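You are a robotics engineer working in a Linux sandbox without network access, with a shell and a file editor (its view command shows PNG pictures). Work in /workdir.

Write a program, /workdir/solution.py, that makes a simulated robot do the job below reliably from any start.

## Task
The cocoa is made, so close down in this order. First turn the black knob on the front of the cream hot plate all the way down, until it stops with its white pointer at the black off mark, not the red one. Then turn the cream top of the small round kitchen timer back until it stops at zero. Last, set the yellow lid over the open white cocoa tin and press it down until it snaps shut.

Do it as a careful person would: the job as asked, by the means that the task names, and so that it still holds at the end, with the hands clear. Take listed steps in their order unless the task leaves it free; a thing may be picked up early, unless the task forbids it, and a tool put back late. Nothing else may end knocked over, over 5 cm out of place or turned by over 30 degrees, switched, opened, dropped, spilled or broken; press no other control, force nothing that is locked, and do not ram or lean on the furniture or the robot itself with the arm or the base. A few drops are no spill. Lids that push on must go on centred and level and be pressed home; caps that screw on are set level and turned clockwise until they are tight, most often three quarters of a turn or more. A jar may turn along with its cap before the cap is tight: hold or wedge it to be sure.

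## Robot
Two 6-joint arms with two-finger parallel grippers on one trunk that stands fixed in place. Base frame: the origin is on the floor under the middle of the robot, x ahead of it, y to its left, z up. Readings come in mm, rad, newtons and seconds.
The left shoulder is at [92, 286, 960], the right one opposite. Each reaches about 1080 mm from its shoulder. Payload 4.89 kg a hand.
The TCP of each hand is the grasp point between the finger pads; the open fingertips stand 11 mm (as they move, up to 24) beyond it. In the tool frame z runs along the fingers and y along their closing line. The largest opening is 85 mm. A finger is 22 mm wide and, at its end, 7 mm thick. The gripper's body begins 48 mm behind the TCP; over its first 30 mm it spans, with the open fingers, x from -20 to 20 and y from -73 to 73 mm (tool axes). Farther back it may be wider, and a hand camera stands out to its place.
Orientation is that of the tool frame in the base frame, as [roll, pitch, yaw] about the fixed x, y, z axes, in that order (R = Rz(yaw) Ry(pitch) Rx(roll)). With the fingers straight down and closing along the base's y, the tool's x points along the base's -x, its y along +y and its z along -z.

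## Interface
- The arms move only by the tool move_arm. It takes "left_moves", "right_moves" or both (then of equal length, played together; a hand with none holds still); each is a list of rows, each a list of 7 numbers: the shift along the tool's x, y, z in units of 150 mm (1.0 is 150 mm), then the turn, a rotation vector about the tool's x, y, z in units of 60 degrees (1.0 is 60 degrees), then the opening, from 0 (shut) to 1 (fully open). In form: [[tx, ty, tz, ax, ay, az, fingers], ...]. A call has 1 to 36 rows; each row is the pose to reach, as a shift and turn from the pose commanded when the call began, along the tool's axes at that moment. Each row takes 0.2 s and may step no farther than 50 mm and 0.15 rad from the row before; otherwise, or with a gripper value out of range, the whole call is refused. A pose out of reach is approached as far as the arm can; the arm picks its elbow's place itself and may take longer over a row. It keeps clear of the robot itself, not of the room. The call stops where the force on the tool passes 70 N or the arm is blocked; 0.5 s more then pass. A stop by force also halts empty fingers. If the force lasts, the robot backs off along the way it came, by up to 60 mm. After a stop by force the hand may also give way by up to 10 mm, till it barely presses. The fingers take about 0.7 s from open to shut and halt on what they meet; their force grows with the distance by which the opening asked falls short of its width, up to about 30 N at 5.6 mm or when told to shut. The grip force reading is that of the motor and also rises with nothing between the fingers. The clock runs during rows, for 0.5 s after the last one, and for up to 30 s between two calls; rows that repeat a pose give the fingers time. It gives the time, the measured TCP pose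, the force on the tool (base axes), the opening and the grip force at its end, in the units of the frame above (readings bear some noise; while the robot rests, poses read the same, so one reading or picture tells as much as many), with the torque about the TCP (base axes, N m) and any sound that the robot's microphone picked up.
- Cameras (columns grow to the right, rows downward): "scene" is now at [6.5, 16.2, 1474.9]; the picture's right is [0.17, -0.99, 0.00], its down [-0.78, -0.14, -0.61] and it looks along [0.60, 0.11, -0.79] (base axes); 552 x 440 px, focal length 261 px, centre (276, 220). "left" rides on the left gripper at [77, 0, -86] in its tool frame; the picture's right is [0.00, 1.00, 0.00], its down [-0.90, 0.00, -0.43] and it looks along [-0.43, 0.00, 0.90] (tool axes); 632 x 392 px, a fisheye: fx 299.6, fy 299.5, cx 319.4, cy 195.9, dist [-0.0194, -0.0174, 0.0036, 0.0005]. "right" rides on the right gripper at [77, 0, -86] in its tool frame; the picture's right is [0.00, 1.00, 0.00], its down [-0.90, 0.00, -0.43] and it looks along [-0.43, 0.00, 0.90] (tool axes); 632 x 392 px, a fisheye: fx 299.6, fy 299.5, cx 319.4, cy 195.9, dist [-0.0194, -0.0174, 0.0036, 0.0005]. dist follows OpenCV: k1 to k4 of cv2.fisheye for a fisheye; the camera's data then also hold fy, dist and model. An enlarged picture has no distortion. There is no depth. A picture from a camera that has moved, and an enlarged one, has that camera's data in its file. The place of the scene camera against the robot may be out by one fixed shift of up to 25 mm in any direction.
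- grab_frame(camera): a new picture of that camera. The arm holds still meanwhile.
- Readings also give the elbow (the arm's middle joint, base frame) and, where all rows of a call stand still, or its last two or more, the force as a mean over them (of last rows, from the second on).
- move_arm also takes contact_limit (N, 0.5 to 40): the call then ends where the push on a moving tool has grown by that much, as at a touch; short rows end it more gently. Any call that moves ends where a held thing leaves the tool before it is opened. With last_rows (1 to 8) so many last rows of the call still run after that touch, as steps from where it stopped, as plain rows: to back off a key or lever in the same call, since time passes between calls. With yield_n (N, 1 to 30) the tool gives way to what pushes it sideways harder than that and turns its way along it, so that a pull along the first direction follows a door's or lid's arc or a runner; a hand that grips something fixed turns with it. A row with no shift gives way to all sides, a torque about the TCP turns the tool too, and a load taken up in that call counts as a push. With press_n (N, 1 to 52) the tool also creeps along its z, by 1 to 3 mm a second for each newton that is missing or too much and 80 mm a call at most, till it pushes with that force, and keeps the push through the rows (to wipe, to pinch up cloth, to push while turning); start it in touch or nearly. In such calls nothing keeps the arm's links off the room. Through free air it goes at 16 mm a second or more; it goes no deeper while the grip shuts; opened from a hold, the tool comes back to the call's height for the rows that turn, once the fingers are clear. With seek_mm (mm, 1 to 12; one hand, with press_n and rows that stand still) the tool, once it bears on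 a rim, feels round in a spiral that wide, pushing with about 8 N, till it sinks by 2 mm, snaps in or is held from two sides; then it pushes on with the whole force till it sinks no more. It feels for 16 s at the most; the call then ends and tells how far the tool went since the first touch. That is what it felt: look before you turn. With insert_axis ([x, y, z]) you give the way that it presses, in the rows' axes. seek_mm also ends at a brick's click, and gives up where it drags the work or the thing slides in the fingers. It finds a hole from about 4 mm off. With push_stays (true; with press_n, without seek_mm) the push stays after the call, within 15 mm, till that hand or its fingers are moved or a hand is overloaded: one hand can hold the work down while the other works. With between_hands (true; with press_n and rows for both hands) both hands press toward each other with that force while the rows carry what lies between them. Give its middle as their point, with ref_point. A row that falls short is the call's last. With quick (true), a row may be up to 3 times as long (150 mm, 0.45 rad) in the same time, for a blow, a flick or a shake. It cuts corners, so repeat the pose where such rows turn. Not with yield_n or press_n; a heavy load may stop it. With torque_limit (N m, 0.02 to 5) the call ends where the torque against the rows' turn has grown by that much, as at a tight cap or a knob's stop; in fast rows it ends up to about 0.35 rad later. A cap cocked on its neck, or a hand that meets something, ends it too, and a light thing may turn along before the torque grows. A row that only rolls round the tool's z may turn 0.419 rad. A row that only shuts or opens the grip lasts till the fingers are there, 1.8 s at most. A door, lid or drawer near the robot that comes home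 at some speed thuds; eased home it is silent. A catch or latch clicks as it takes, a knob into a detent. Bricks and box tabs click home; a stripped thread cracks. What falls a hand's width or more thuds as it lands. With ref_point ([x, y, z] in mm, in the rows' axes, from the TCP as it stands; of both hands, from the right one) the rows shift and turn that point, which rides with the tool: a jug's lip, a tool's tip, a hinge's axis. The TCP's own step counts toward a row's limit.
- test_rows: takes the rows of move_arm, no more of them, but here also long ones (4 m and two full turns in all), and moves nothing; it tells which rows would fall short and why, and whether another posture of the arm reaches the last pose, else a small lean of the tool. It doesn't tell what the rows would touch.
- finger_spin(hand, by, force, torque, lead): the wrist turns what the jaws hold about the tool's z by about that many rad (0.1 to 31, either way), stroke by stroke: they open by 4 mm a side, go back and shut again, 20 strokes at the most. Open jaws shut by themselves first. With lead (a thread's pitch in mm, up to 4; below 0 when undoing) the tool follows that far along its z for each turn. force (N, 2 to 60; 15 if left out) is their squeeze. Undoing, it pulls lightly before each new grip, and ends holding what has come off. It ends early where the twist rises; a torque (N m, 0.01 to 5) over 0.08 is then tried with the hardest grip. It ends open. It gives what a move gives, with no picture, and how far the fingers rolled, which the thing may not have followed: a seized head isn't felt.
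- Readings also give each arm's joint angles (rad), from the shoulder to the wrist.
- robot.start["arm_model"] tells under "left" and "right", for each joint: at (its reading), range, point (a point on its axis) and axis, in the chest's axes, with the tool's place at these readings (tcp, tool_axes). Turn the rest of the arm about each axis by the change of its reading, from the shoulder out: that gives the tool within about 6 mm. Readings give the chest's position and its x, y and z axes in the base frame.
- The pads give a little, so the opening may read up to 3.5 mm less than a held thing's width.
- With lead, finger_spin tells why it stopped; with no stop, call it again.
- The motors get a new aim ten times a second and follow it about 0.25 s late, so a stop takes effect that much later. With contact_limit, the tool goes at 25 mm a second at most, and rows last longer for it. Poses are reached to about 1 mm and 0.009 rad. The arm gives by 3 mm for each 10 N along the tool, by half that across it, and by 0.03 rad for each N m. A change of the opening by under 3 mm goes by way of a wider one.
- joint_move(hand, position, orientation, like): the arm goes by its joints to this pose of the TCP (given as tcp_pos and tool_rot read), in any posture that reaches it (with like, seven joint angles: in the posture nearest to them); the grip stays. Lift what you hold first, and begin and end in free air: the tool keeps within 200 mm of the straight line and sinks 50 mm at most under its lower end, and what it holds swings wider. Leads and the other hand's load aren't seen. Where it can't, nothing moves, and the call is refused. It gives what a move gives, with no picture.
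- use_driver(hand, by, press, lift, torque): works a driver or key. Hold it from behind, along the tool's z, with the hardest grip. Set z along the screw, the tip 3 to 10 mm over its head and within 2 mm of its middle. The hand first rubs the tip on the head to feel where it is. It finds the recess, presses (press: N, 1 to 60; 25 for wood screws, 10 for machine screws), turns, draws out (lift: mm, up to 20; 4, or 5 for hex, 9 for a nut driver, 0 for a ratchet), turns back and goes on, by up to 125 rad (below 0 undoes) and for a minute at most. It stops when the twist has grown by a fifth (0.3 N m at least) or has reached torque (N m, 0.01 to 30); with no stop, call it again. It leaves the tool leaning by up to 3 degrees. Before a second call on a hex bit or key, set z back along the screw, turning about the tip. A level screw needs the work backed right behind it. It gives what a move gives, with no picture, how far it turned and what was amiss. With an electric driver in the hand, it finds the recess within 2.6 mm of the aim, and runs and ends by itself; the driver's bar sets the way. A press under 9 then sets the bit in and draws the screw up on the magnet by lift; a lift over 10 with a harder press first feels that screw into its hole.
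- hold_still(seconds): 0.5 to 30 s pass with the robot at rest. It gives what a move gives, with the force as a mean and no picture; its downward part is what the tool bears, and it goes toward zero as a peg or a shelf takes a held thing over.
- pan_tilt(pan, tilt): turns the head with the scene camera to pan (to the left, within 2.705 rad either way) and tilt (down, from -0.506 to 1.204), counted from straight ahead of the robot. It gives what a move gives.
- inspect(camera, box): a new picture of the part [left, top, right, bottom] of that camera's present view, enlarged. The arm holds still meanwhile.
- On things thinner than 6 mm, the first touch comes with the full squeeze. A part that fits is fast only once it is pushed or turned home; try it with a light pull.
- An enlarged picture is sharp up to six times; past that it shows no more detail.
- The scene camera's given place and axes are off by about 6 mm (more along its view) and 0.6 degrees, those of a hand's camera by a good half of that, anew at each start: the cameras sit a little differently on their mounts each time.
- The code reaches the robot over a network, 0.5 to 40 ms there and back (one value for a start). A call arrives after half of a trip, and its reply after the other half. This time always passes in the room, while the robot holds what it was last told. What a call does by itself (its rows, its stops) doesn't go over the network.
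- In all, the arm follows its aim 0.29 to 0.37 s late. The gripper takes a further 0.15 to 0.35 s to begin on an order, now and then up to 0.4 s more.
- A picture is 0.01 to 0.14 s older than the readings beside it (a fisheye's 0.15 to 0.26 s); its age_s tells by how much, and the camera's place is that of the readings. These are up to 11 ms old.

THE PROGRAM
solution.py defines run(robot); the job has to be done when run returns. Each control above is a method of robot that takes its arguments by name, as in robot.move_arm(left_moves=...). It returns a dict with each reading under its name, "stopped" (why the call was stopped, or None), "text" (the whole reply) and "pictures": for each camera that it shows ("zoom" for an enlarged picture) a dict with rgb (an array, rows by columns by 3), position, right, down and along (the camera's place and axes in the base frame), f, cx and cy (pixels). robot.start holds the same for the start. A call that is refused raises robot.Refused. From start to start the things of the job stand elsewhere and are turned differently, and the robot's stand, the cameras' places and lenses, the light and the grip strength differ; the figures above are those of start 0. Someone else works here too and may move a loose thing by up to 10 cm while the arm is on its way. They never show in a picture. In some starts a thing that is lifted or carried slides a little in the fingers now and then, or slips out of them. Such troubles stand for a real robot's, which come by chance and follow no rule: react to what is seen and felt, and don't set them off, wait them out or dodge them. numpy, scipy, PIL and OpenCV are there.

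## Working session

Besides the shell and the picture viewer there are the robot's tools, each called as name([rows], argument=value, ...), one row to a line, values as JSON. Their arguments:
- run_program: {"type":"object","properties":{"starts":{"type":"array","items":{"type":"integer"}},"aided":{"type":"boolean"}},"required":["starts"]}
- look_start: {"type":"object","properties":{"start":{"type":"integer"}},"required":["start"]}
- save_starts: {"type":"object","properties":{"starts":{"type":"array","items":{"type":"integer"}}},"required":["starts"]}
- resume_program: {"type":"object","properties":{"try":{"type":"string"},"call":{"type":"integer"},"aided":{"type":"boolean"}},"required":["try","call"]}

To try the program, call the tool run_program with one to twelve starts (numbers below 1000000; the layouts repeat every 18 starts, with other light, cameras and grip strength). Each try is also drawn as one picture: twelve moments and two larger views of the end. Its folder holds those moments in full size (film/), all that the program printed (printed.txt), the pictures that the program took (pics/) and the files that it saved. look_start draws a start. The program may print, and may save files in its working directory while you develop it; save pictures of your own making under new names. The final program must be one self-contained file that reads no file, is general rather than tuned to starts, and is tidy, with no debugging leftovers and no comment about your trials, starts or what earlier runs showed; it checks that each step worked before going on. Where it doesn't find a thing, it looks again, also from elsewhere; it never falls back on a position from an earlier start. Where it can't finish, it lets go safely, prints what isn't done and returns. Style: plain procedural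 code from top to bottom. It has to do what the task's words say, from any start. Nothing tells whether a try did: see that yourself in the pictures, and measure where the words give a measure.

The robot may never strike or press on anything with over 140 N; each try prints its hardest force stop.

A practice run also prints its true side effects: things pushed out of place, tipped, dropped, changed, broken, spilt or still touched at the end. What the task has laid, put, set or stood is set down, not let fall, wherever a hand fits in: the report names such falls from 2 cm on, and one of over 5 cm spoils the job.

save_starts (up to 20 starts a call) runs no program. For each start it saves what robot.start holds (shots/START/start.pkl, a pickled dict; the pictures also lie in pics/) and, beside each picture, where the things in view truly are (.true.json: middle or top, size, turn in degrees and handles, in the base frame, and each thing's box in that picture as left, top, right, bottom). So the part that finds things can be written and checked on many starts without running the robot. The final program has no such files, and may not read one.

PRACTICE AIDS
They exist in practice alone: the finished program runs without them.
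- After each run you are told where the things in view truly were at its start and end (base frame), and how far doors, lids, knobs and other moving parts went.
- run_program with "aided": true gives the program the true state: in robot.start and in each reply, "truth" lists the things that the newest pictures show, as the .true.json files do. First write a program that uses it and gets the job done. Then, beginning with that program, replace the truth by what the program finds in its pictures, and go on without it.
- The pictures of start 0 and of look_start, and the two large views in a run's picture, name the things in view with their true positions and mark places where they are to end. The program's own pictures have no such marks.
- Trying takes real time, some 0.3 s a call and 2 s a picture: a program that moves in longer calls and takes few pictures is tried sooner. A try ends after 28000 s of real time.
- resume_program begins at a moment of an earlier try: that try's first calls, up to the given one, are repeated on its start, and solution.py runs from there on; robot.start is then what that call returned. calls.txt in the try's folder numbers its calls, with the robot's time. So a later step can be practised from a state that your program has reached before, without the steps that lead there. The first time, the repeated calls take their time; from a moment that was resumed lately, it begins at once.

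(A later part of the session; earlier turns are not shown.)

```bash
cd /workdir; cat > lib0.py <<'EOF'
import numpy as np, cv2, pickle
from scipy.spatial.transform import Rotation as Rot
from PIL import Image

def pose(r, hand):
    return np.array(r[hand+'_tcp_pos'],float), Rot.from_euler('xyz', r[hand+'_tool_rot']).as_matrix()

def down(yaw=0.0):
    return Rot.from_euler('z', yaw).as_matrix() @ np.diag([-1.,1,-1])

def project(pic, P):
    d = np.atleast_2d(P) - pic['position']
    x, y, z = d@pic['right'], d@pic['down'], d@pic['along']
    if pic.get('model')=='fisheye':
        r=np.hypot(x,y); t=np.arctan2(r,z); k=pic['dist']
        td=t*(1+k[0]*t**2+k[1]*t**4+k[2]*t**6+k[3]*t**8)
        s=td/np.maximum(r,1e-9)
        return np.stack([pic['cx']+pic['f']*x*s, pic['cy']+pic['fy']*y*s],-1)
    return np.stack([pic['cx']+pic['f']*x/z, pic['cy']+pic['f']*y/z],-1)

class S: last=None
def go(robot, hand, p, R, g, step=40., astep=0.13, **kw):
    p0,R0 = pose(S.last, hand)
    d = R0.T@(np.array(p,float)-p0); w = Rot.from_matrix(R0.T@R).as_rotvec()
    n = max(1,int(np.ceil(max(np.linalg.norm(d)/step, np.linalg.norm(w)/astep))))
    if n>36:
        go(robot,hand,p0+R0@d/2,R0@Rot.from_rotvec(w/2).as_matrix(),g,step,astep,**kw)
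        return go(robot,hand,p,R,g,step,astep,**kw)
    rows=[[*(d*i/n/150),*(w*i/n/(np.pi/3)),g] for i in range(1,n+1)]
    S.last = robot.move_arm(**{hand+'_moves':[[float(v) for v in r] for r in rows]}, **kw)
    return S.last
def zoom(robot, cam, pic, P, half):
    u,v = project(pic,P)[0]
    H,W = pic['rgb'].shape[:2]
    b=[int(max(0,u-half)),int(max(0,v-half)),int(min(W,u+half)),int(min(H,v+half))]
    return robot.inspect(camera=cam, box=b)
def brief(r,hand):
    return {k.replace(hand+'_',''):r[k] for k in r if k.startswith(hand) and 'elbow' not in k}, r['stopped']
EOF
cat lib0.py > solution.py; cat >> solution.py <<'EOF'

def run(robot):
    S.last=robot.start
    print(robot.start.keys())
    print([ (t['name']) for t in robot.start['truth']] if isinstance(robot.start['truth'],list) else robot.start['truth'])
    sc=robot.start['pictures']['scene']
    lid=np.array([570,70,749.]); tin=np.array([582,470,830.]); tim=np.array([448,-200,780.]); knob=np.array([1026,-110,772.])
    for P in (lid,tin,tim,knob):
        r=zoom(robot,'scene',sc,P,35)
    print(r['text']); print({k:v for k,v in r['pictures']['zoom'].items() if k!='rgb'}, r['pictures']['zoom']['rgb'].shape)
    r=go(robot,'left',[582+20,470,960],down(),1)
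    print(r['text'], r['pictures'].keys())
    r=robot.grab_frame(camera='left')
    print(r.keys())
    r=go(robot,'left',[570+20,70,960],down(),1)
    r=go(robot,'left',[570+20,70,830],down(),1)
    r=robot.grab_frame(camera='left')
    zoom(robot,'left',r['pictures']['left'],lid,110)
    r=go(robot,'left',[570+20,70,960],down(),1)
    r=go(robot,'left',[570,400,1000],down(),1)
    r=go(robot,'right',[448,-200,1000],down(),1)
    r=go(robot,'right',[448,-200,860],down(),1)
    r=robot.grab_frame(camera='right')
    zoom(robot,'right',r['pictures']['right'],tim,100)
    r=go(robot,'right',[448,-200,1000],down(),1)
    R=Rot.from_euler('y',-np.radians(50)).as_matrix()@down()
    r=go(robot,'right',[850,-110,950],R,1)
    r=go(robot,'right',[920,-130,870],R,1)
    print(r['text'])
    r=robot.grab_frame(camera='right')
    zoom(robot,'right',r['pictures']['right'],knob,70)
EOF
```

```text
(no output)
```

run_program(starts=[0], aided=true)

```text
start 0: the program ran to its end; ended at 20 s after 21 calls; force stops 0; side effects: none; picture: runs/003_start0/film.png
truly, at the start (base frame, mm): hot plate dial middle [1026.0, -110.0, 772.0], turned to -70.0 degrees (shut -170.0, open 0.0); dial middle [448.0, -200.0, 788.0], turned to 89.1 degrees (shut 0.0, open 355.0); cocoa tin middle [582.0, 470.0, 803.0], turned 93.0 degrees; steel measuring spoon middle [737.0, 217.0, 743.0], turned 75.0 degrees; tall tumbler middle [910.0, 240.0, 798.0], turned -90.0 degrees
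truly, at the end (base frame, mm): hot plate dial middle [1026.0, -110.0, 772.0], turned to -70.0 degrees (shut -170.0, open 0.0); dial middle [448.0, -200.0, 788.0], turned to 87.1 degrees (shut 0.0, open 355.0); cocoa tin middle [582.0, 470.0, 803.0], turned 93.0 degrees; trivet middle [900.0, -165.0, 747.0], turned -90.0 degrees; steel milk jug middle [910.0, 0.0, 795.0], turned -130.0 degrees; frother whisk middle [725.0, -130.0, 753.0], turned to -0.0 degrees (shut 0.0, open 360.0); electric hot plate middle [1140.0, -110.0, 772.0], turned -90.0 degrees; frother switch middle [725.0, -10.0, 769.0], slid to 0.0 (shut 0.0, open 8.0); battery milk frother middle [725.0, 1.0, 753.0], turned -90.0 degrees; teaspoon middle [795.0, 110.0, 747.0], turned -80.0 degrees; espresso cup middle [880.0, 130.0, 768.0], turned -120.0 degrees; measuring jug middle [1080.0, 140.0, 812.0], turned -150.0 degrees; steel measuring spoon middle [737.0, 217.0, 743.0], turned 75.0 degrees; tall tumbler middle [910.0, 240.0, 798.0], turned -90.0 degrees; lid middle [570.0, 70.0, 749.0], turned -90.0 degrees; electric hot plate cord middle [1277.0, 58.0, 764.0]
truly, parts that move: hot plate dial turns from -170 (shut) to 0 (open) degrees: -70 at the start, -70 to -70 on the way, -70 at the end; dial turns from 0 (shut) to 355 (open) degrees: 89.1 at the start, 87.1 to 89.1 on the way, 87.1 at the end; frother switch slides from 0 (shut) to 8 (open) mm: 0 at the start, 0 to 0 on the way, 0 at the end; frother whisk turns from 0 (shut) to 360 (open) degrees: -0 at the start, -0 to -0 on the way, -0 at the end
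dict_keys(['stopped', 'text', 'time_s', 'left_tcp_pos', 'left_tool_rot', 'left_contact_force', 'left_moment', 'left_width', 'left_grip_force', 'left_joint angles', 'left_elbow', 'right_tcp_pos', 'right_tool_rot', 'right_contact_force', 'right_moment', 'right_width', 'right_grip_force', 'right_joint angles', 'right_elbow', 'chest position', 'chest axes', 'head pan, tilt', 'truth', 'pictures', 'arm_model'])
['hot plate dial', 'dial', 'cocoa tin', 'steel measuring spoon', 'tall tumbler']
6.29 times; it has an f, cx and cy of its own
{'position': array([   6.5,   16.2, 1474.9]), 'right': array([ 0.1717, -0.9851,  0.    ]), 'down': array([-0.7778, -0.1356, -0.6137]), 'along': array([ 0.6046,  0.1054, -0.7895]), 'f': 1642.7, 'cx': -145.1, 'cy': 710.3, 'age_s': 0.1} (440, 552, 3)
time_s: 1.5
left_tcp_pos: [602.1, 470.3, 958.5]
left_tool_rot: [-3.14, 0.0, -3.141]
left_contact_force: [0.4, -0.5, 0.2]
left_moment: [-0.02, 0.01, 0.0]
left_width: 85.2
left_grip_force: 0.1
left_joint angles: [-0.342, 0.183, 0.0, 1.855, 2.039, 1.569, -0.342]
left_elbow: [137.5, 439.8, 1376.0]
right_tcp_pos: [410.1, -567.1, 1150.7]
right_tool_rot: [-3.142, 0.0, -3.142]
right_contact_force: [-0.9, -0.6, -0.5]
right_moment: [0.01, -0.03, -0.01]
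right_width: 85.1
right_grip_force: 0.1
right_joint angles: [-0.759, -0.325, 0.0, 1.819, 1.494, 1.571, -0.759]
right_elbow: [-33.9, -323.5, 1360.6]
left joints allow a turn about the tool's z of: [2.618, -3.316]
chest position: [0.1, 0.1, 960.1]
chest axes: [[1.0, 0.0001, 0.0], [-0.0001, 1.0, 0.0], [0.0, 0.0, 1.0]]
head pan, tilt: [0.173, 0.909] dict_keys([])
dict_keys(['stopped', 'text', 'taken', 'truth', 'pictures'])
time_s: 20.0
left_tcp_pos: [570.2, 402.0, 997.9]
left_tool_rot: [3.142, 0.0, 3.141]
left_contact_force: [-0.4, 0.5, -0.1]
left_moment: [-0.01, 0.0, -0.02]
left_width: 85.2
left_grip_force: 0.0
left_joint angles: [-0.23, 0.066, 0.0, 1.881, 1.948, 1.571, -0.23]
left_elbow: [91.0, 420.1, 1383.8]
right_tcp_pos: [920.0, -133.0, 870.6]
right_tool_rot: [-3.136, 0.88, -3.133]
right_contact_force: [0.0, -0.1, 0.1]
right_moment: [0.0, 0.01, 0.0]
right_width: 85.1
right_grip_force: 0.1
right_joint angles: [0.218, 0.977, 0.0, 1.283, 3.126, 1.737, 0.134]
right_elbow: [399.1, -337.4, 1197.2]
right joints allow a turn about the tool's z of: [2.793, -3.142]
chest position: [0.1, 0.1, 960.1]
chest axes: [[1.0, 0.0, 0.0], [0.0, 1.0, 0.0], [0.0, 0.0, 1.0]]
head pan, tilt: [0.173, 0.909]
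```

```bash
cd /workdir; ls runs/003_start0 runs/003_start0/pics runs/003_start0/film; cat runs/003_start0/calls.txt | cut -c1-150
cat > mont.py <<'EOF'
import sys
from PIL import Image, ImageDraw
out=sys.argv[1]; cols=int(sys.argv[2]); w=int(sys.argv[3]); fs=sys.argv[4:]
ims=[Image.open(f).convert('RGB') for f in fs]
ims=[i.resize((w,int(i.height*w/i.width)),Image.LANCZOS) for i in ims]
h=max(i.height for i in ims); rows=(len(ims)+cols-1)//cols
W=Image.new('RGB',(w*cols,h*rows))
for k,(i,f) in enumerate(zip(ims,fs)):
    ImageDraw.Draw(i).text((3,3),'/'.join(f.split('/')[-3:]).replace('/pics',''),fill=(255,0,255))
    W.paste(i,((k%cols)*w,(k//cols)*h))
W.save(out)
EOF
python3 mont.py tmp/m.png 3 560 $(ls runs/003_start0/pics/*.png | grep -v 000_)
```

```text
runs/003_start0:
calls.txt
film
film.png
pics
printed.txt
solution.py

runs/003_start0/film:
00_0s.png
01_0s.png
02_6s.png
03_6s.png
04_6s.png
05_13s.png
06_13s.png
07_19s.png
08_19s.png
09_19s.png
10_20s.png
11_20s.png

runs/003_start0/pics:
000_left.json
000_left.png
000_right.json
000_right.png
000_scene.json
000_scene.png
001_zoom.json
001_zoom.png
002_zoom.json
002_zoom.png
003_zoom.json
003_zoom.png
004_zoom.json
004_zoom.png
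006_left.json
006_left.png
010_left.json
010_left.png
011_zoom.json
011_zoom.png
017_right.json
017_right.png
018_zoom.json
018_zoom.png
023_right.json
023_right.png
024_zoom.json
024_zoom.png
1 0.1 s inspect
2 0.1 s inspect
3 0.1 s inspect
4 0.1 s inspect
5 1.5 s move_arm
6 1.5 s grab_frame
7 4.4 s move_arm
8 5.9 s move_arm
9 5.9 s grab_frame
10 6.0 s inspect
11 7.5 s move_arm
12 10.0 s move_arm
13 12.7 s move_arm
14 14.2 s move_arm
15 14.2 s grab_frame
16 14.3 s inspect
17 15.8 s move_arm
18 18.7 s move_arm
19 20.0 s move_arm
20 20.0 s grab_frame
21 20.1 s inspect
```

View /workdir/tmp/m.png

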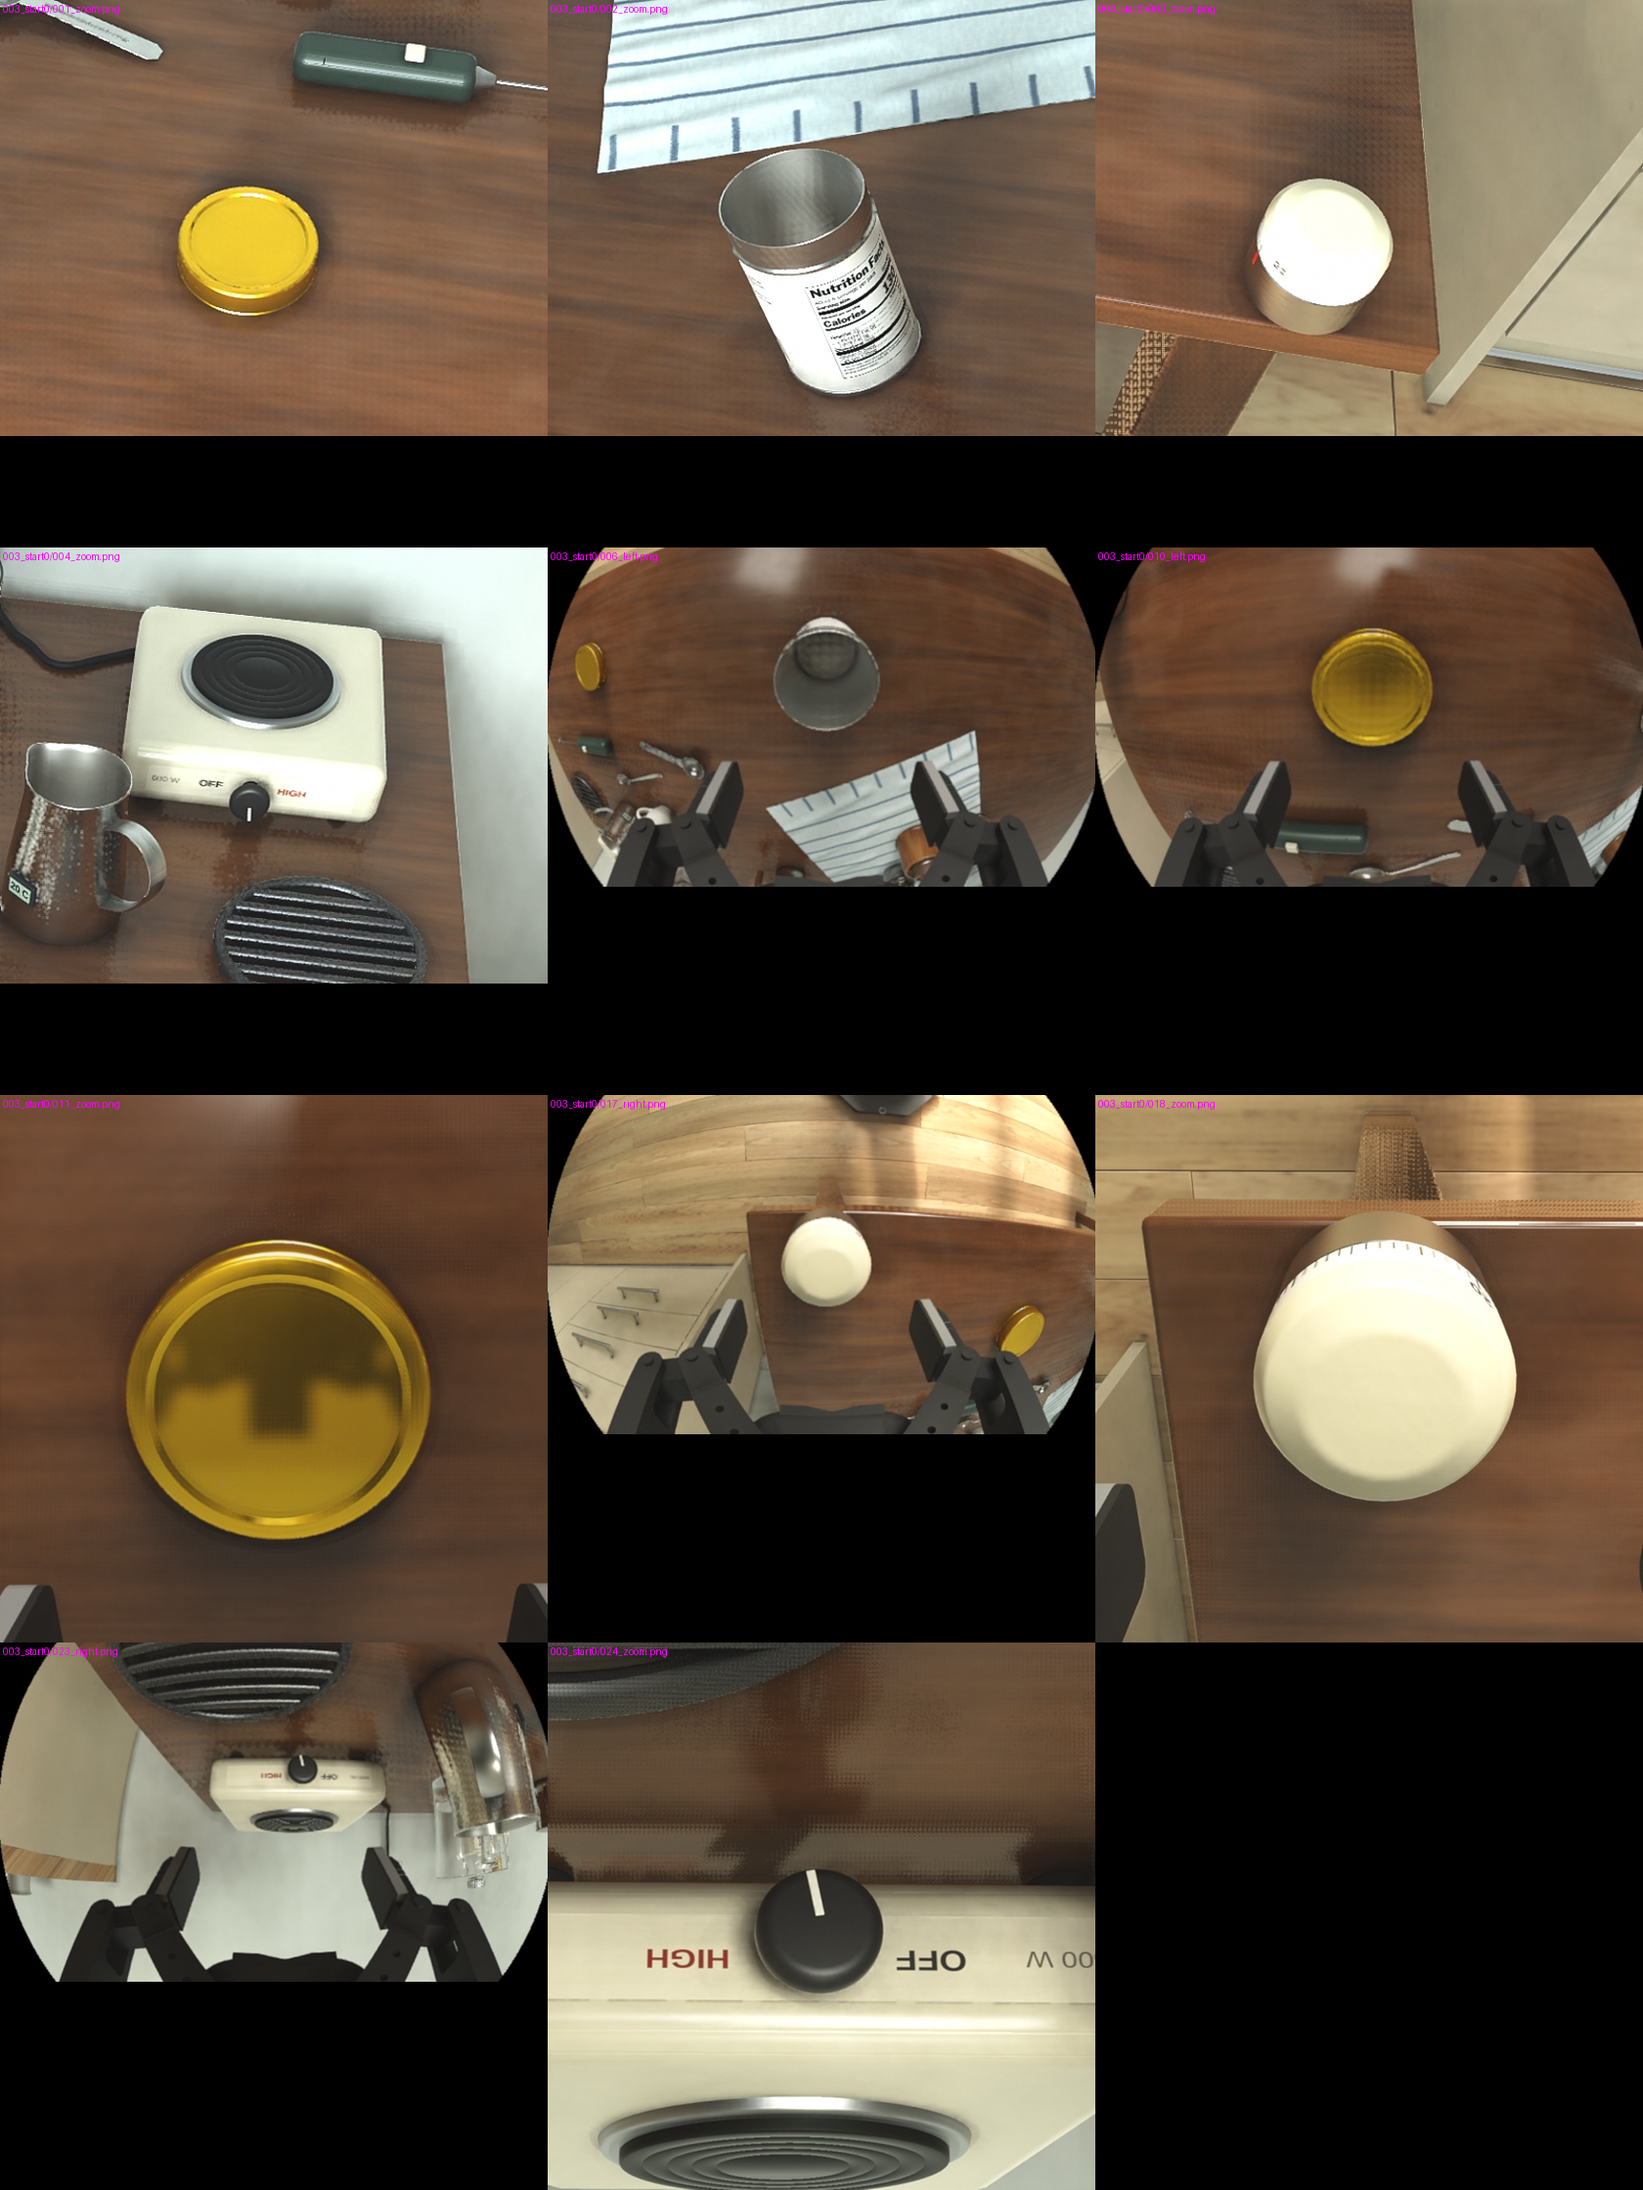

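```bash
cd /workdir; cat > tools.py <<'EOF'
import json, numpy as np, cv2
from PIL import Image
def load(path):
    d=json.load(open(path.replace('.png','.json')))
    for k in ('position','right','down','along','dist'):
        if k in d: d[k]=np.array(d[k],float)
    d['rgb']=np.array(Image.open(path).convert('RGB'))
    return d
def rays(pic, uv):
    uv=np.atleast_2d(np.array(uv,float))
    x=(uv[:,0]-pic['cx'])/pic['f']; y=(uv[:,1]-pic['cy'])/pic.get('fy',pic['f'])
    if pic.get('model')=='fisheye':
        td=np.hypot(x,y); t=td.copy(); k=pic['dist']
        for _ in range(10): t=td/(1+k[0]*t**2+k[1]*t**4+k[2]*t**6+k[3]*t**8)
        s=np.sin(t)/np.maximum(td,1e-9); x,y,z=x*s,y*s,np.cos(t)
    else: z=np.ones_like(x)
    d=x[:,None]*pic['right']+y[:,None]*pic['down']+z[:,None]*pic['along']
    return d/np.linalg.norm(d,axis=1)[:,None]
def onz(pic,uv,z):
    d=rays(pic,uv); return pic['position']+d*((z-pic['position'][2])/d[:,2])[:,None]
EOF
python3 -c "
from tools import *
p=load('runs/003_start0/pics/011_zoom.png'); print({k:v for k,v in p.items() if k!='rgb'}, p['rgb'].shape)
hsv=cv2.cvtColor(p['rgb'],cv2.COLOR_RGB2HSV)
m=((hsv[...,0]>15)&(hsv[...,1]>170)).astype(np.uint8)
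c=max(cv2.findContours(m,cv2.RETR_EXTERNAL,cv2.CHAIN_APPROX_NONE)[0],key=len)[:,0]
for z in (758,755,750,740):
    P=onz(p,c,z); print(z,P.min(0),P.max(0),np.ptp(P,axis=0))
p=load('runs/003_start0/pics/018_zoom.png'); print({k:v for k,v in p.items() if k!='rgb'}, p['rgb'].shape)
m=((p['rgb'][...,1]>130)&(p['rgb'][...,2]>100)).astype(np.uint8); m[:110]=0;m[:,:100]=0
c=max(cv2.findContours(m,cv2.RETR_EXTERNAL,cv2.CHAIN_APPROX_NONE)[0],key=cv2.contourArea)[:,0]
for z in (802,795,790,775):
    P=onz(p,c,z); print(z,P.min(0),P.max(0),np.ptp(P,axis=0))
p=load('runs/003_start0/pics/006_left.png')
print(onz(p,[[261,155],[383,155],[320,211]],866))
"
python3 - <<'EOF'
import json
for s in range(18):
  for c in ['scene','left','right']:
    for t in json.load(open(f'/workdir/shots/{s}/pics/000_{c}.true.json'))['things']:
        if 'electric' in t['name']: print(s,t)
EOF
```

```text
{'position': array([514.2,  70.7, 915.6]), 'right': array([-3.e-04,  1.e+00, -2.e-04]), 'down': array([9.023e-01, 4.000e-04, 4.312e-01]), 'along': array([ 4.312e-01, -2.000e-04, -9.023e-01]), 'f': 740.3, 'cx': 320.4, 'cy': 429.8, 'age_s': 0.164} (632, 632, 3)
758 [530.37802215  31.08982744 758.        ] [612.50792524 110.401093   758.        ] [82.12990309 79.31126556  0.        ]
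755 [530.68597942  30.3358267  755.        ] [614.37926899 111.15682446 755.        ] [83.69328957 80.82099777  0.        ]
750 [531.19924155  29.07915878 750.        ] [617.49817525 112.41637691 750.        ] [86.2989337  83.33721812  0.        ]
740 [532.2257658   26.56582296 740.        ] [623.73598777 114.93548179 740.        ] [91.51022197 88.36965883  0.        ]
{'position': array([ 370.5, -198.4,  944.8]), 'right': array([-7.0e-04,  1.0e+00, -1.4e-03]), 'down': array([0.9022, 0.0013, 0.4313]), 'along': array([ 0.4313, -0.001 , -0.9022]), 'f': 866.7, 'cx': 327.5, 'cy': 325.9, 'age_s': 0.219} (632, 632, 3)
802 [ 403.96710388 -225.17370699  802.        ] [ 469.97554845 -148.05753361  802.        ] [66.00844457 77.11617338  0.        ]
795 [ 405.60764819 -226.48614361  795.        ] [ 474.85180083 -145.58976565  795.        ] [69.24415263 80.89637796  0.        ]
790 [ 406.77946556 -227.42359834  790.        ] [ 478.33483824 -143.82707425  790.        ] [71.55537268 83.59652409  0.        ]
775 [ 410.29491764 -230.23596252  775.        ] [ 488.78395047 -138.53900005  775.        ] [78.48903283 91.69696247  0.        ]
[[583.0424503  432.98353717 866.        ]
 [582.87567271 509.97073905 866.        ]
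 [622.90673306 470.23644246 866.        ]]
```

View /workdir/runs/003_start0/film.png

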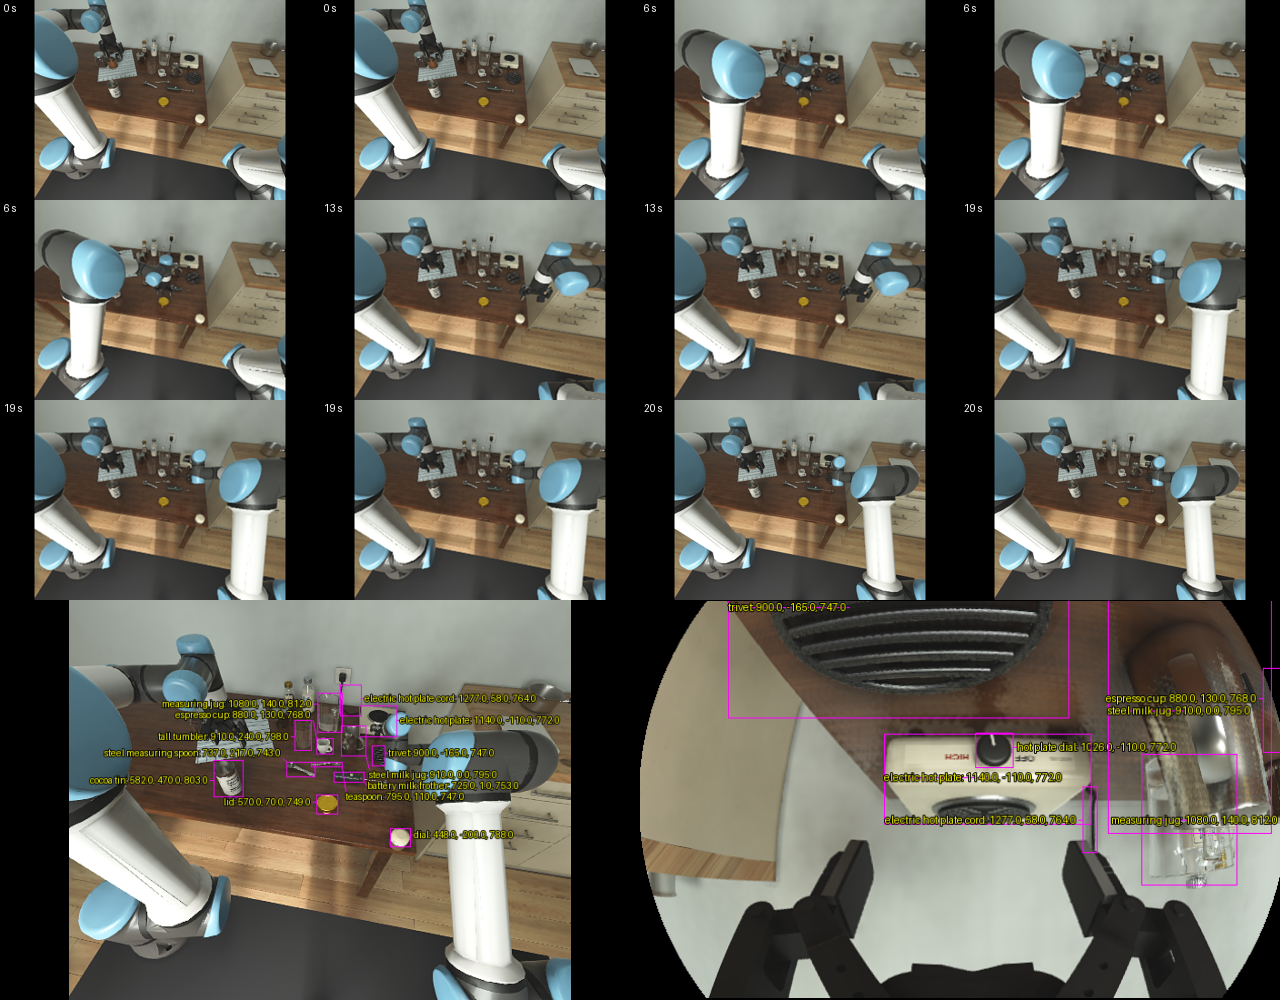

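```bash
cd /workdir; cat > kin.py <<'EOF'
import pickle, numpy as np
from scipy.spatial.transform import Rotation as Rot
from scipy.optimize import least_squares
st=pickle.load(open('/workdir/shots/0/start.pkl','rb'))
def fk(hand,q):
    m=st['arm_model'][hand]; R=np.eye(3); t=np.zeros(3); pts=[]
    for i in range(7):
        a=np.array(m['axis'][i]); p=np.array(m['point'][i])
        pts.append(R@p+t)
        Ri=Rot.from_rotvec(a*(q[i]-m['at'][i])).as_matrix()
        t=t+R@(p-Ri@p); R=R@Ri
    off=np.array([0,0,960.])
    return R@np.array(m['tcp'])+t+off, R@np.array(m['tool_axes']).T, np.array(pts)+off
def ik(hand,p,R,q0):
    idx=[0,1,3,4,5,6]
    def f(x):
        q=np.zeros(7); q[idx]=x; P,Q,_=fk(hand,q)
        return np.r_[P-p,200*Rot.from_matrix(Q@R.T).as_rotvec()]
    s=least_squares(f,np.array(q0)[idx]); q=np.zeros(7); q[idx]=s.x
    return q,np.linalg.norm(s.fun)
def down(yaw=0.0):
    return Rot.from_euler('z', yaw).as_matrix() @ np.diag([-1.,1,-1])
EOF
python3 -c "
from kin import *
np.set_printoptions(precision=2,suppress=True,linewidth=200)
for K in ([1026,-110,772],[926,-210,772]):
  for th in (25,30,35,45):
    for ph in (-15,0,30):
        R=Rot.from_euler('x',np.radians(ph)).as_matrix()@Rot.from_euler('y',-np.radians(th)).as_matrix()@down()
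        p=np.array(K)-R[:,2]*12
        q,e=ik('right',p,R,[0.2,0.9,0,1.2,2.8,1.57,0.2]); _,_,pts=fk('right',q)
        print(K,th,ph,q,round(e,1),pts[4].round(),pts[5].round())
"
python3 -c "
from tools import *
p=load('runs/003_start0/pics/024_zoom.png'); print({k:v for k,v in p.items() if k!='rgb'}, p['rgb'].shape)
def onx(pic,uv,x):
    d=rays(pic,uv); return pic['position']+d*((x-pic['position'][0])/d[:,0])[:,None]
s=632/553
print(onx(p,np.array([[763-553,1950-1659],[891-553,1950-1659],[827-553,1888-1659],[827-553,2013-1659]])*s,1020))
print(onx(p,np.array([[905-553,1980-1659],[975-553,1980-1659],[652-553,1980-1659],[736-553,1980-1659],[600-553,1903-1659],[600-553,2020-1659]])*s,1040))
"
```

```text
[1026, -110, 772] 25 -15 [0.26 1.58 0.   0.   2.   1.9  0.12] 10.9 [ 848. -204.  952.] [816. -82. 952.]
[1026, -110, 772] 25 0 [0.2  1.46 0.   0.22 2.11 1.65 0.18] 0.0 [ 855. -253.  961.] [ 829. -128.  961.]
[1026, -110, 772] 25 30 [0.07 1.35 0.   0.57 2.44 1.13 0.31] 0.0 [ 841. -358.  921.] [ 832. -231.  921.]
[1026, -110, 772] 30 -15 [0.27 1.58 0.   0.03 2.08 1.93 0.11] 0.0 [ 846. -199.  939.] [813. -76. 939.]
[1026, -110, 772] 30 0 [0.2  1.38 0.   0.44 2.34 1.67 0.18] 0.0 [ 839. -252.  943.] [ 814. -128.  943.]
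[1026, -110, 772] 30 30 [0.08 1.32 0.   0.66 2.61 1.17 0.35] 0.0 [ 828. -353.  905.] [ 818. -226.  905.]
[1026, -110, 772] 35 -15 [0.27 1.45 0.   0.36 2.37 1.93 0.08] 0.0 [ 832. -201.  920.] [799. -79. 920.]
[1026, -110, 772] 35 0 [0.21 1.35 0.   0.56 2.51 1.69 0.17] 0.0 [ 826. -251.  924.] [ 800. -127.  924.]
[1026, -110, 772] 35 30 [0.09 1.31 0.   0.74 2.76 1.2  0.39] 0.0 [ 816. -347.  887.] [ 805. -221.  887.]
[1026, -110, 772] 45 -15 [0.27 1.4  0.   0.57 2.72 1.94 0.01] 0.0 [ 809. -206.  878.] [776. -83. 878.]
[1026, -110, 772] 45 0 [0.22 1.34 0.   0.7  2.81 1.72 0.15] 0.0 [ 804. -249.  882.] [ 776. -125.  882.]
[1026, -110, 772] 45 30 [0.11 1.33 0.   0.82 3.02 1.29 0.46] 0.0 [ 797. -333.  850.] [ 783. -207.  850.]
[926, -210, 772] 25 -15 [0.17 1.06 0.   1.08 2.54 1.88 0.05] 0.0 [ 750. -291.  955.] [ 728. -166.  955.]
[926, -210, 772] 25 0 [0.1  1.02 0.   1.15 2.61 1.61 0.09] 0.0 [ 741. -345.  960.] [ 728. -219.  960.]
[926, -210, 772] 25 30 [-0.05  1.03  0.    1.24  2.74  1.08  0.19] 0.0 [ 723. -447.  926.] [ 730. -321.  926.]
[926, -210, 772] 30 -15 [0.18 1.06 0.   1.15 2.7  1.88 0.02] 0.0 [ 735. -293.  937.] [ 712. -168.  937.]
[926, -210, 772] 30 0 [0.1  1.02 0.   1.22 2.76 1.62 0.09] 0.0 [ 726. -345.  942.] [ 713. -219.  942.]
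[926, -210, 772] 30 30 [-0.05  1.03  0.    1.3   2.9   1.1   0.24] 0.0 [ 709. -443.  909.] [ 715. -316.  909.]
[926, -210, 772] 35 -15 [ 0.18  1.06  0.    1.21  2.85  1.88 -0.  ] 0.0 [ 721. -296.  918.] [ 698. -171.  918.]
[926, -210, 772] 35 0 [0.1  1.02 0.   1.27 2.9  1.63 0.09] 0.0 [ 712. -345.  923.] [ 699. -219.  923.]
[926, -210, 772] 35 30 [-0.04  1.04  0.    1.34  3.05  1.12  0.29] 0.0 [ 697. -438.  890.] [ 702. -311.  890.]
[926, -210, 772] 45 -15 [ 0.17  1.09  0.    1.29  3.15  1.88 -0.06] 0.0 [ 698. -301.  876.] [ 676. -176.  876.]
[926, -210, 772] 45 0 [0.11 1.05 0.   1.35 3.18 1.65 0.08] 0.0 [ 690. -344.  881.] [ 676. -218.  881.]
[926, -210, 772] 45 30 [-0.02  1.08  0.    1.39  3.33  1.19  0.37] 0.0 [ 678. -425.  852.] [ 681. -298.  852.]
{'position': array([ 805.7, -133. ,  866.7]), 'right': array([-0.0056,  1.    , -0.0034]), 'down': array([0.2429, 0.0046, 0.97  ]), 'along': array([ 0.97  ,  0.0046, -0.2429]), 'f': 1234.3, 'cx': 186.8, 'cy': 537.0, 'age_s': 0.235} (632, 632, 3)
[[1020.         -122.17824582  773.62799217]
 [1020.          -94.8272266   773.46852285]
 [1020.         -108.19630325  759.09095451]
 [1020.         -108.81453125  787.80101051]]
[[1040.          -88.28397469  772.23167984]
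 [1040.          -72.02804605  772.13980385]
 [1040.         -146.93251244  772.5631523 ]
 [1040.         -127.47849253  772.45320119]
 [1040.         -159.53884006  753.24393031]
 [1040.         -158.67732159  782.42234982]]
```

View /workdir/runs/003_start0/pics/024_zoom.png

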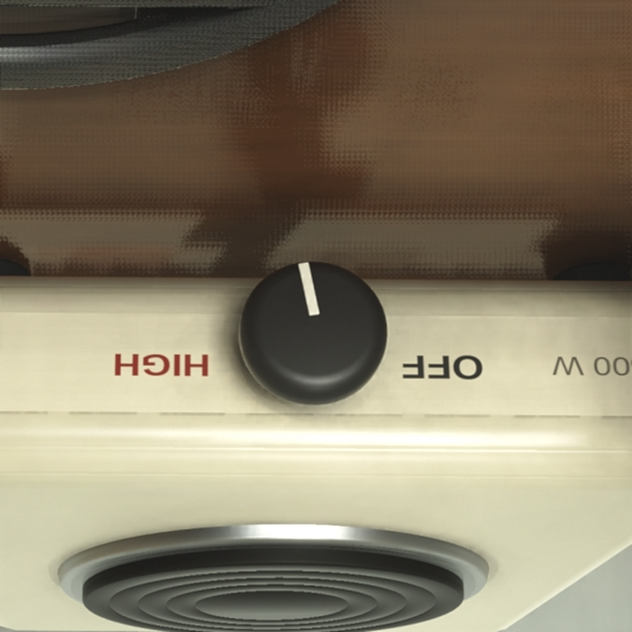

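```bash
cd /workdir; cat lib0.py > solution.py; cat >> solution.py <<'EOF'
np.set_printoptions(precision=2,suppress=True,linewidth=200)
def show(tag,r,h):
    extra=[l for l in r['text'].split('\n') if not l.startswith(('left','right','chest','head','time'))]
    print(tag,r['time_s'],r[h+'_tcp_pos'],r[h+'_tool_rot'],'F',r[h+'_contact_force'],'M',r[h+'_moment'],'w',r[h+'_width'],r[h+'_grip_force'],r['stopped'],extra)
def tr(r,name):
    return [t for t in r['truth'] if t['name']==name]
def run(robot):
    S.last=robot.start
    K=np.array([1026,-110,772.]); h='right'
    def P(ph,back=0,th=35):
        Rx=Rot.from_euler('x',np.radians(ph)).as_matrix()
        R=Rx@Rot.from_euler('y',-np.radians(th)).as_matrix()@down()
        tip=K+Rx@np.array([1,0,-6.])
        return tip-R[:,2]*(22+back),R
    show('a',go(robot,h,[600,-300,1100],down(),0.5),h)
    S.last=robot.hold_still(seconds=0.5); show('h',S.last,h)
    S.last=robot.hold_still(seconds=1); show('h',S.last,h)
    p,R=P(0,150); print(p)
    show('a',go(robot,h,p,R,0.5),h)
    S.last=robot.hold_still(seconds=1); show('h',S.last,h)
    show('a',go(robot,h,p,R,0.5),h)
    robot.grab_frame(camera=h)
    zoom(robot,'scene',robot.start['pictures']['scene'],p+[-50,0,0],60)
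    p,R=P(-10,50); print(p)
    show('a',go(robot,h,p,R,0.5),h)
    show('a',go(robot,h,p,R,0.5),h)
    robot.grab_frame(camera=h)
    p,R=P(-10,0); print(p)
    show('a',go(robot,h,p,R,0.5,step=10,contact_limit=8),h)
    show('a',go(robot,h,p,R,0.5),h)
    robot.grab_frame(camera=h)
    for s in range(4):
        S.last=robot.move_arm(right_moves=[[0,0,0,0,0,0,0.28]]); show('shut',S.last,h)
        S.last=robot.hold_still(seconds=0.5); show('h',S.last,h)
        r=robot.grab_frame(camera=h); print(tr(r,'hot plate dial')[0]['now'])
        p0,R0=pose(S.last,h)
        ax=R0.T@np.array([1,0,0.]); ref=R0.T@(K-p0)
        rows=[[0,0,0,*[float(v) for v in ax*np.radians(2*i)/(np.pi/3)],0.28] for i in range(1,16)]
        S.last=robot.move_arm(right_moves=rows,ref_point=[float(v) for v in ref],torque_limit=0.25); show('turn',S.last,h)
        S.last=robot.hold_still(seconds=0.5); show('h',S.last,h)
        r=robot.grab_frame(camera=h); print(tr(r,'hot plate dial')[0]['now'])
        S.last=robot.move_arm(right_moves=[[0,0,0,0,0,0,0.45]]); show('open',S.last,h)
        show('a',go(robot,h,p,R,0.45,astep=0.08),h)
        show('a',go(robot,h,p,R,0.45,astep=0.08),h)
    p,R=P(-10,100)
    show('a',go(robot,h,p,R,0.5),h)
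    robot.grab_frame(camera=h)
EOF
python3 -c "
from tools import *
p=load('runs/003_start0/pics/000_scene.png')
print(onz(p,[[435,93],[467,192]],910), onz(p,[[369,122],[380,279],[100,240]],740))"
```

```text
[[1256.64300356 -476.43366616  910.        ]
 [ 641.38869126 -452.37882633  910.        ]] [[1264.48181127 -239.43460328  740.        ]
 [ 400.31978226 -235.12949574  740.        ]
 [ 383.9795348   682.6157144   740.        ]]
```

run_program(starts=[0], aided=true)

```text
start 0: the program ran to its end; ended at 69 s after 52 calls; force stops 0; side effects: none; picture: runs/004_start0/film.png
truly, at the start (base frame, mm): hot plate dial middle [1026.0, -110.0, 772.0], turned to -70.0 degrees (shut -170.0, open 0.0); dial middle [448.0, -200.0, 788.0], turned to 89.1 degrees (shut 0.0, open 355.0); cocoa tin middle [582.0, 470.0, 803.0], turned 93.0 degrees; steel measuring spoon middle [737.0, 217.0, 743.0], turned 75.0 degrees; tall tumbler middle [910.0, 240.0, 798.0], turned -90.0 degrees
truly, at the end (base frame, mm): hot plate dial middle [1026.0, -110.0, 772.0], turned to -169.1 degrees (shut -170.0, open 0.0); dial middle [448.0, -200.0, 788.0], turned to 82.1 degrees (shut 0.0, open 355.0); cocoa tin middle [582.0, 470.0, 803.0], turned 93.0 degrees; steel milk jug middle [910.0, 0.0, 795.0], turned -130.0 degrees; trivet middle [900.0, -165.0, 747.0], turned -90.0 degrees; electric hot plate middle [1140.0, -110.0, 772.0], turned -90.0 degrees; espresso cup middle [880.0, 130.0, 768.0], turned -120.0 degrees; frother whisk middle [725.0, -130.0, 753.0], turned to -0.0 degrees (shut 0.0, open 360.0); frother switch middle [725.0, -10.0, 769.0], slid to 0.0 (shut 0.0, open 8.0); teaspoon middle [795.0, 110.0, 747.0], turned -80.0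 degrees; measuring jug middle [1080.0, 140.0, 812.0], turned -150.0 degrees; battery milk frother middle [725.0, 1.0, 753.0], turned -90.0 degrees; tall tumbler middle [910.0, 240.0, 798.0], turned -90.0 degrees; electric hot plate cord middle [1277.0, 58.0, 764.0]; steel measuring spoon middle [737.0, 217.0, 743.0], turned 75.0 degrees; electric hot plate plug middle [1338.0, 110.0, 890.0], turned -90.0 degrees
truly, parts that move: hot plate dial turns from -170 (shut) to 0 (open) degrees: -70 at the start, -169.2 to -70 on the way, -169.1 at the end; dial turns from 0 (shut) to 355 (open) degrees: 89.1 at the start, 82.1 to 89.1 on the way, 82.1 at the end; frother whisk turns from 0 (shut) to 360 (open) degrees: -0 at the start, -0 to -0 on the way, -0 at the end; frother switch slides from 0 (shut) to 8 (open) mm: 0 at the start, 0 to 0 on the way, 0 at the end
, 2.7, -0.2] M [-0.01, -0.08, 0.04] w 28.5 17.5 None []
h 37.8 [1014.1, -113.3, 783.0] [2.723, 0.567, 2.913] F [-0.4, 2.0, 0.0] M [0.03, 0.02, -0.04] w 28.5 17.4 None []
-129.6
open 39.6 [1015.3, -114.1, 784.8] [2.723, 0.567, 2.913] F [0.8, -0.4, 0.2] M [0.01, -0.01, -0.02] w 38.4 0.1 None []
a 41.8 [1014.2, -107.9, 783.8] [-2.923, 0.598, -3.016] F [0.6, 0.1, 0.8] M [0.02, 0.02, -0.01] w 38.4 0.1 None []
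a 42.7 [1014.2, -108.0, 784.0] [-2.934, 0.607, -3.023] F [0.0, -0.6, 0.1] M [-0.02, 0.0, -0.02] w 38.4 0.0 None []
shut 44.9 [1014.0, -107.6, 783.7] [-2.936, 0.607, -3.031] F [-0.6, 3.0, -0.1] M [0.03, 0.01, -0.05] w 28.9 17.7 None []
h 45.9 [1014.0, -107.6, 783.7] [-2.936, 0.607, -3.031] F [0.4, 3.5, 0.6] M [0.06, -0.01, -0.06] w 28.9 17.8 None []
-129.3
turn 49.6 [1014.1, -113.8, 783.2] [2.717, 0.567, 2.895] F [0.2, 2.5, 0.5] M [0.0, 0.0, -0.03] w 28.9 18.2 None []
h 50.6 [1014.1, -113.8, 783.2] [2.717, 0.567, 2.895] F [-0.3, 3.0, -0.4] M [0.04, -0.01, -0.02] w 28.9 17.7 None []
-159.3
open 52.2 [1013.9, -114.4, 783.0] [2.717, 0.567, 2.895] F [0.6, -0.5, -0.7] M [0.02, 0.0, 0.0] w 38.1 0.0 None []
a 54.3 [1014.2, -108.1, 783.8] [-2.93, 0.6, -3.014] F [0.7, 0.6, -0.2] M [0.02, -0.04, 0.05] w 38.1 0.1 None []
a 55.2 [1014.2, -107.9, 783.8] [-2.93, 0.602, -3.023] F [-0.5, 0.1, 0.1] M [0.01, 0.0, 0.0] w 38.1 0.1 None []
shut 58.3 [1014.1, -107.9, 783.8] [-2.931, 0.601, -3.023] F [-1.0, 0.8, -0.1] M [-0.02, 0.01, -0.01] w 28.8 18.4 None []
h 59.3 [1014.1, -107.9, 783.8] [-2.931, 0.601, -3.023] F [-0.6, 0.0, -0.1] M [0.02, 0.02, 0.01] w 28.8 17.6 None []
-159.2
turn 62.5 [1014.2, -111.5, 785.5] [2.985, 0.604, 3.047] F [-0.4, 1.3, 0.5] M [-0.01, 0.1, 0.0] w 28.3 17.6 stopped in row 10 (right hand): the torque grew by the amount asked; the commanded pose is now the measured one ['stopped in row 10 (right hand): the torque grew by the amount asked; the commanded pose is now the measured one']
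h 63.5 [1014.2, -111.4, 785.5] [2.988, 0.605, 3.049] F [0.1, 0.0, -0.1] M [0.02, 0.05, -0.01] w 28.3 18.2 None []
-169.1
open 65.6 [1014.2, -111.6, 784.6] [2.988, 0.605, 3.049] F [-0.2, -0.8, 0.0] M [-0.02, 0.02, -0.01] w 38.2 0.2 None []
a 67.1 [1013.4, -107.5, 783.4] [-2.934, 0.601, -3.021] F [-0.6, 0.1, -0.2] M [-0.03, 0.02, -0.01] w 38.2 0.1 None []
a 68.0 [1015.1, -108.5, 784.1] [-2.932, 0.601, -3.021] F [-0.7, 0.5, 0.9] M [0.01, 0.03, 0.0] w 38.2 0.2 None []
a 69.3 [957.4, -93.6, 864.4] [-2.932, 0.602, -3.021] F [0.7, -0.7, 1.0] M [0.01, 0.02, 0.01] w 43.1 0.0 None []
```

```bash
cd /workdir; head -22 runs/004_start0/printed.txt | cut -c1-200; ls runs/004_start0/pics/*.png | tr '\n' ' '; python3 mont.py tmp/m.png 3 560 $(ls runs/004_start0/pics/*.png | grep -v 000_ | sed -n '1,4p;12,13p')
```

```text
a 2.7 [602.0, -300.3, 1100.2] [-3.14, -0.004, 3.141] F [-0.9, -0.6, -0.5] M [0.01, -0.03, -0.01] w 43.1 0.0 None []
h 3.7 [601.9, -300.4, 1100.3] [-3.14, -0.002, 3.141] F [0.1, 0.3, 0.5] M [0.02, 0.01, 0.01] w 43.1 0.1 None []
h 5.2 [601.9, -300.5, 1100.3] [-3.14, -0.002, 3.141] F [0.7, 0.1, 0.2] M [-0.02, 0.01, -0.02] w 43.1 0.1 None []
[ 928.34 -110.    906.89]
a 8.3 [925.5, -109.0, 908.1] [3.138, 0.611, 3.14] F [0.7, 0.1, 0.9] M [-0.02, 0.0, -0.02] w 43.1 0.1 None []
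h 9.8 [925.9, -108.9, 908.0] [3.138, 0.611, 3.14] F [-0.5, -0.1, 0.7] M [-0.01, -0.01, 0.0] w 43.1 0.1 None []
a 10.8 [928.3, -109.7, 905.9] [-3.134, 0.612, -3.138] F [-0.9, 0.1, 0.3] M [-0.01, 0.01, -0.01] w 43.1 0.0 None []
[ 985.7  -100.8   824.17]
a 12.1 [985.0, -101.4, 824.7] [-2.936, 0.599, -3.025] F [-0.6, 0.2, -0.3] M [-0.01, 0.01, -0.01] w 43.1 0.0 None []
a 13.0 [986.7, -100.5, 823.7] [-2.925, 0.6, -3.018] F [0.5, -0.1, -0.1] M [0.01, 0.07, -0.03] w 43.1 0.0 None []
[1014.38 -107.91  783.84]
a 15.7 [1015.3, -108.3, 783.8] [-2.925, 0.6, -3.018] F [-0.4, 0.5, -0.2] M [-0.01, 0.0, -0.02] w 43.1 0.0 None []
a 16.6 [1015.3, -107.3, 783.6] [-2.935, 0.6, -3.025] F [1.0, -0.3, -0.5] M [0.01, 0.05, -0.03] w 43.1 0.0 None []
shut 18.9 [1014.1, -108.1, 783.6] [-2.936, 0.599, -3.025] F [-4.8, -1.8, 0.5] M [-0.02, 0.03, 0.02] w 28.8 18.3 None []
h 19.9 [1014.1, -108.1, 783.6] [-2.936, 0.599, -3.025] F [-4.2, -1.6, 0.4] M [-0.04, 0.05, -0.02] w 28.8 18.1 None []
-70.7
turn 23.6 [1013.9, -112.5, 783.1] [2.721, 0.565, 2.906] F [-4.1, -2.0, -0.3] M [-0.01, 0.11, -0.2] w 28.8 17.5 None []
h 24.7 [1013.9, -112.5, 783.1] [2.721, 0.564, 2.906] F [-4.3, -2.7, -0.8] M [-0.03, 0.16, -0.18] w 28.8 17.7 None []
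-100.6
open 26.8 [1013.9, -112.5, 783.1] [2.721, 0.564, 2.906] F [0.4, 0.4, 0.1] M [0.02, -0.01, 0.04] w 38.1 0.0 None []
a 28.9 [1014.5, -107.9, 783.8] [-2.934, 0.611, -3.023] F [-0.3, 0.4, 0.1] M [0.02, 0.0, -0.02] w 38.1 0.1 None []
a 29.9 [1014.6, -108.6, 783.8] [-2.931, 0.597, -3.021] F [0.0, 0.3, 1.1] M [0.05, -0.02, 0.01] w 38.1 0.1 None []
runs/004_start0/pics/000_left.png runs/004_start0/pics/000_right.png runs/004_start0/pics/000_scene.png runs/004_start0/pics/009_right.png runs/004_start0/pics/010_zoom.png runs/004_start0/pics/013_right.png runs/004_start0/pics/017_right.png runs/004_start0/pics/020_right.png runs/004_start0/pics/024_right.png runs/004_start0/pics/031_right.png runs/004_start0/pics/035_right.png runs/004_start0/pics/042_right.png runs/004_start0/pics/046_right.png runs/004_start0/pics/053_right.png runs/004_start0/pics/057_right.png runs/004_start0/pics/063_right.png 
```

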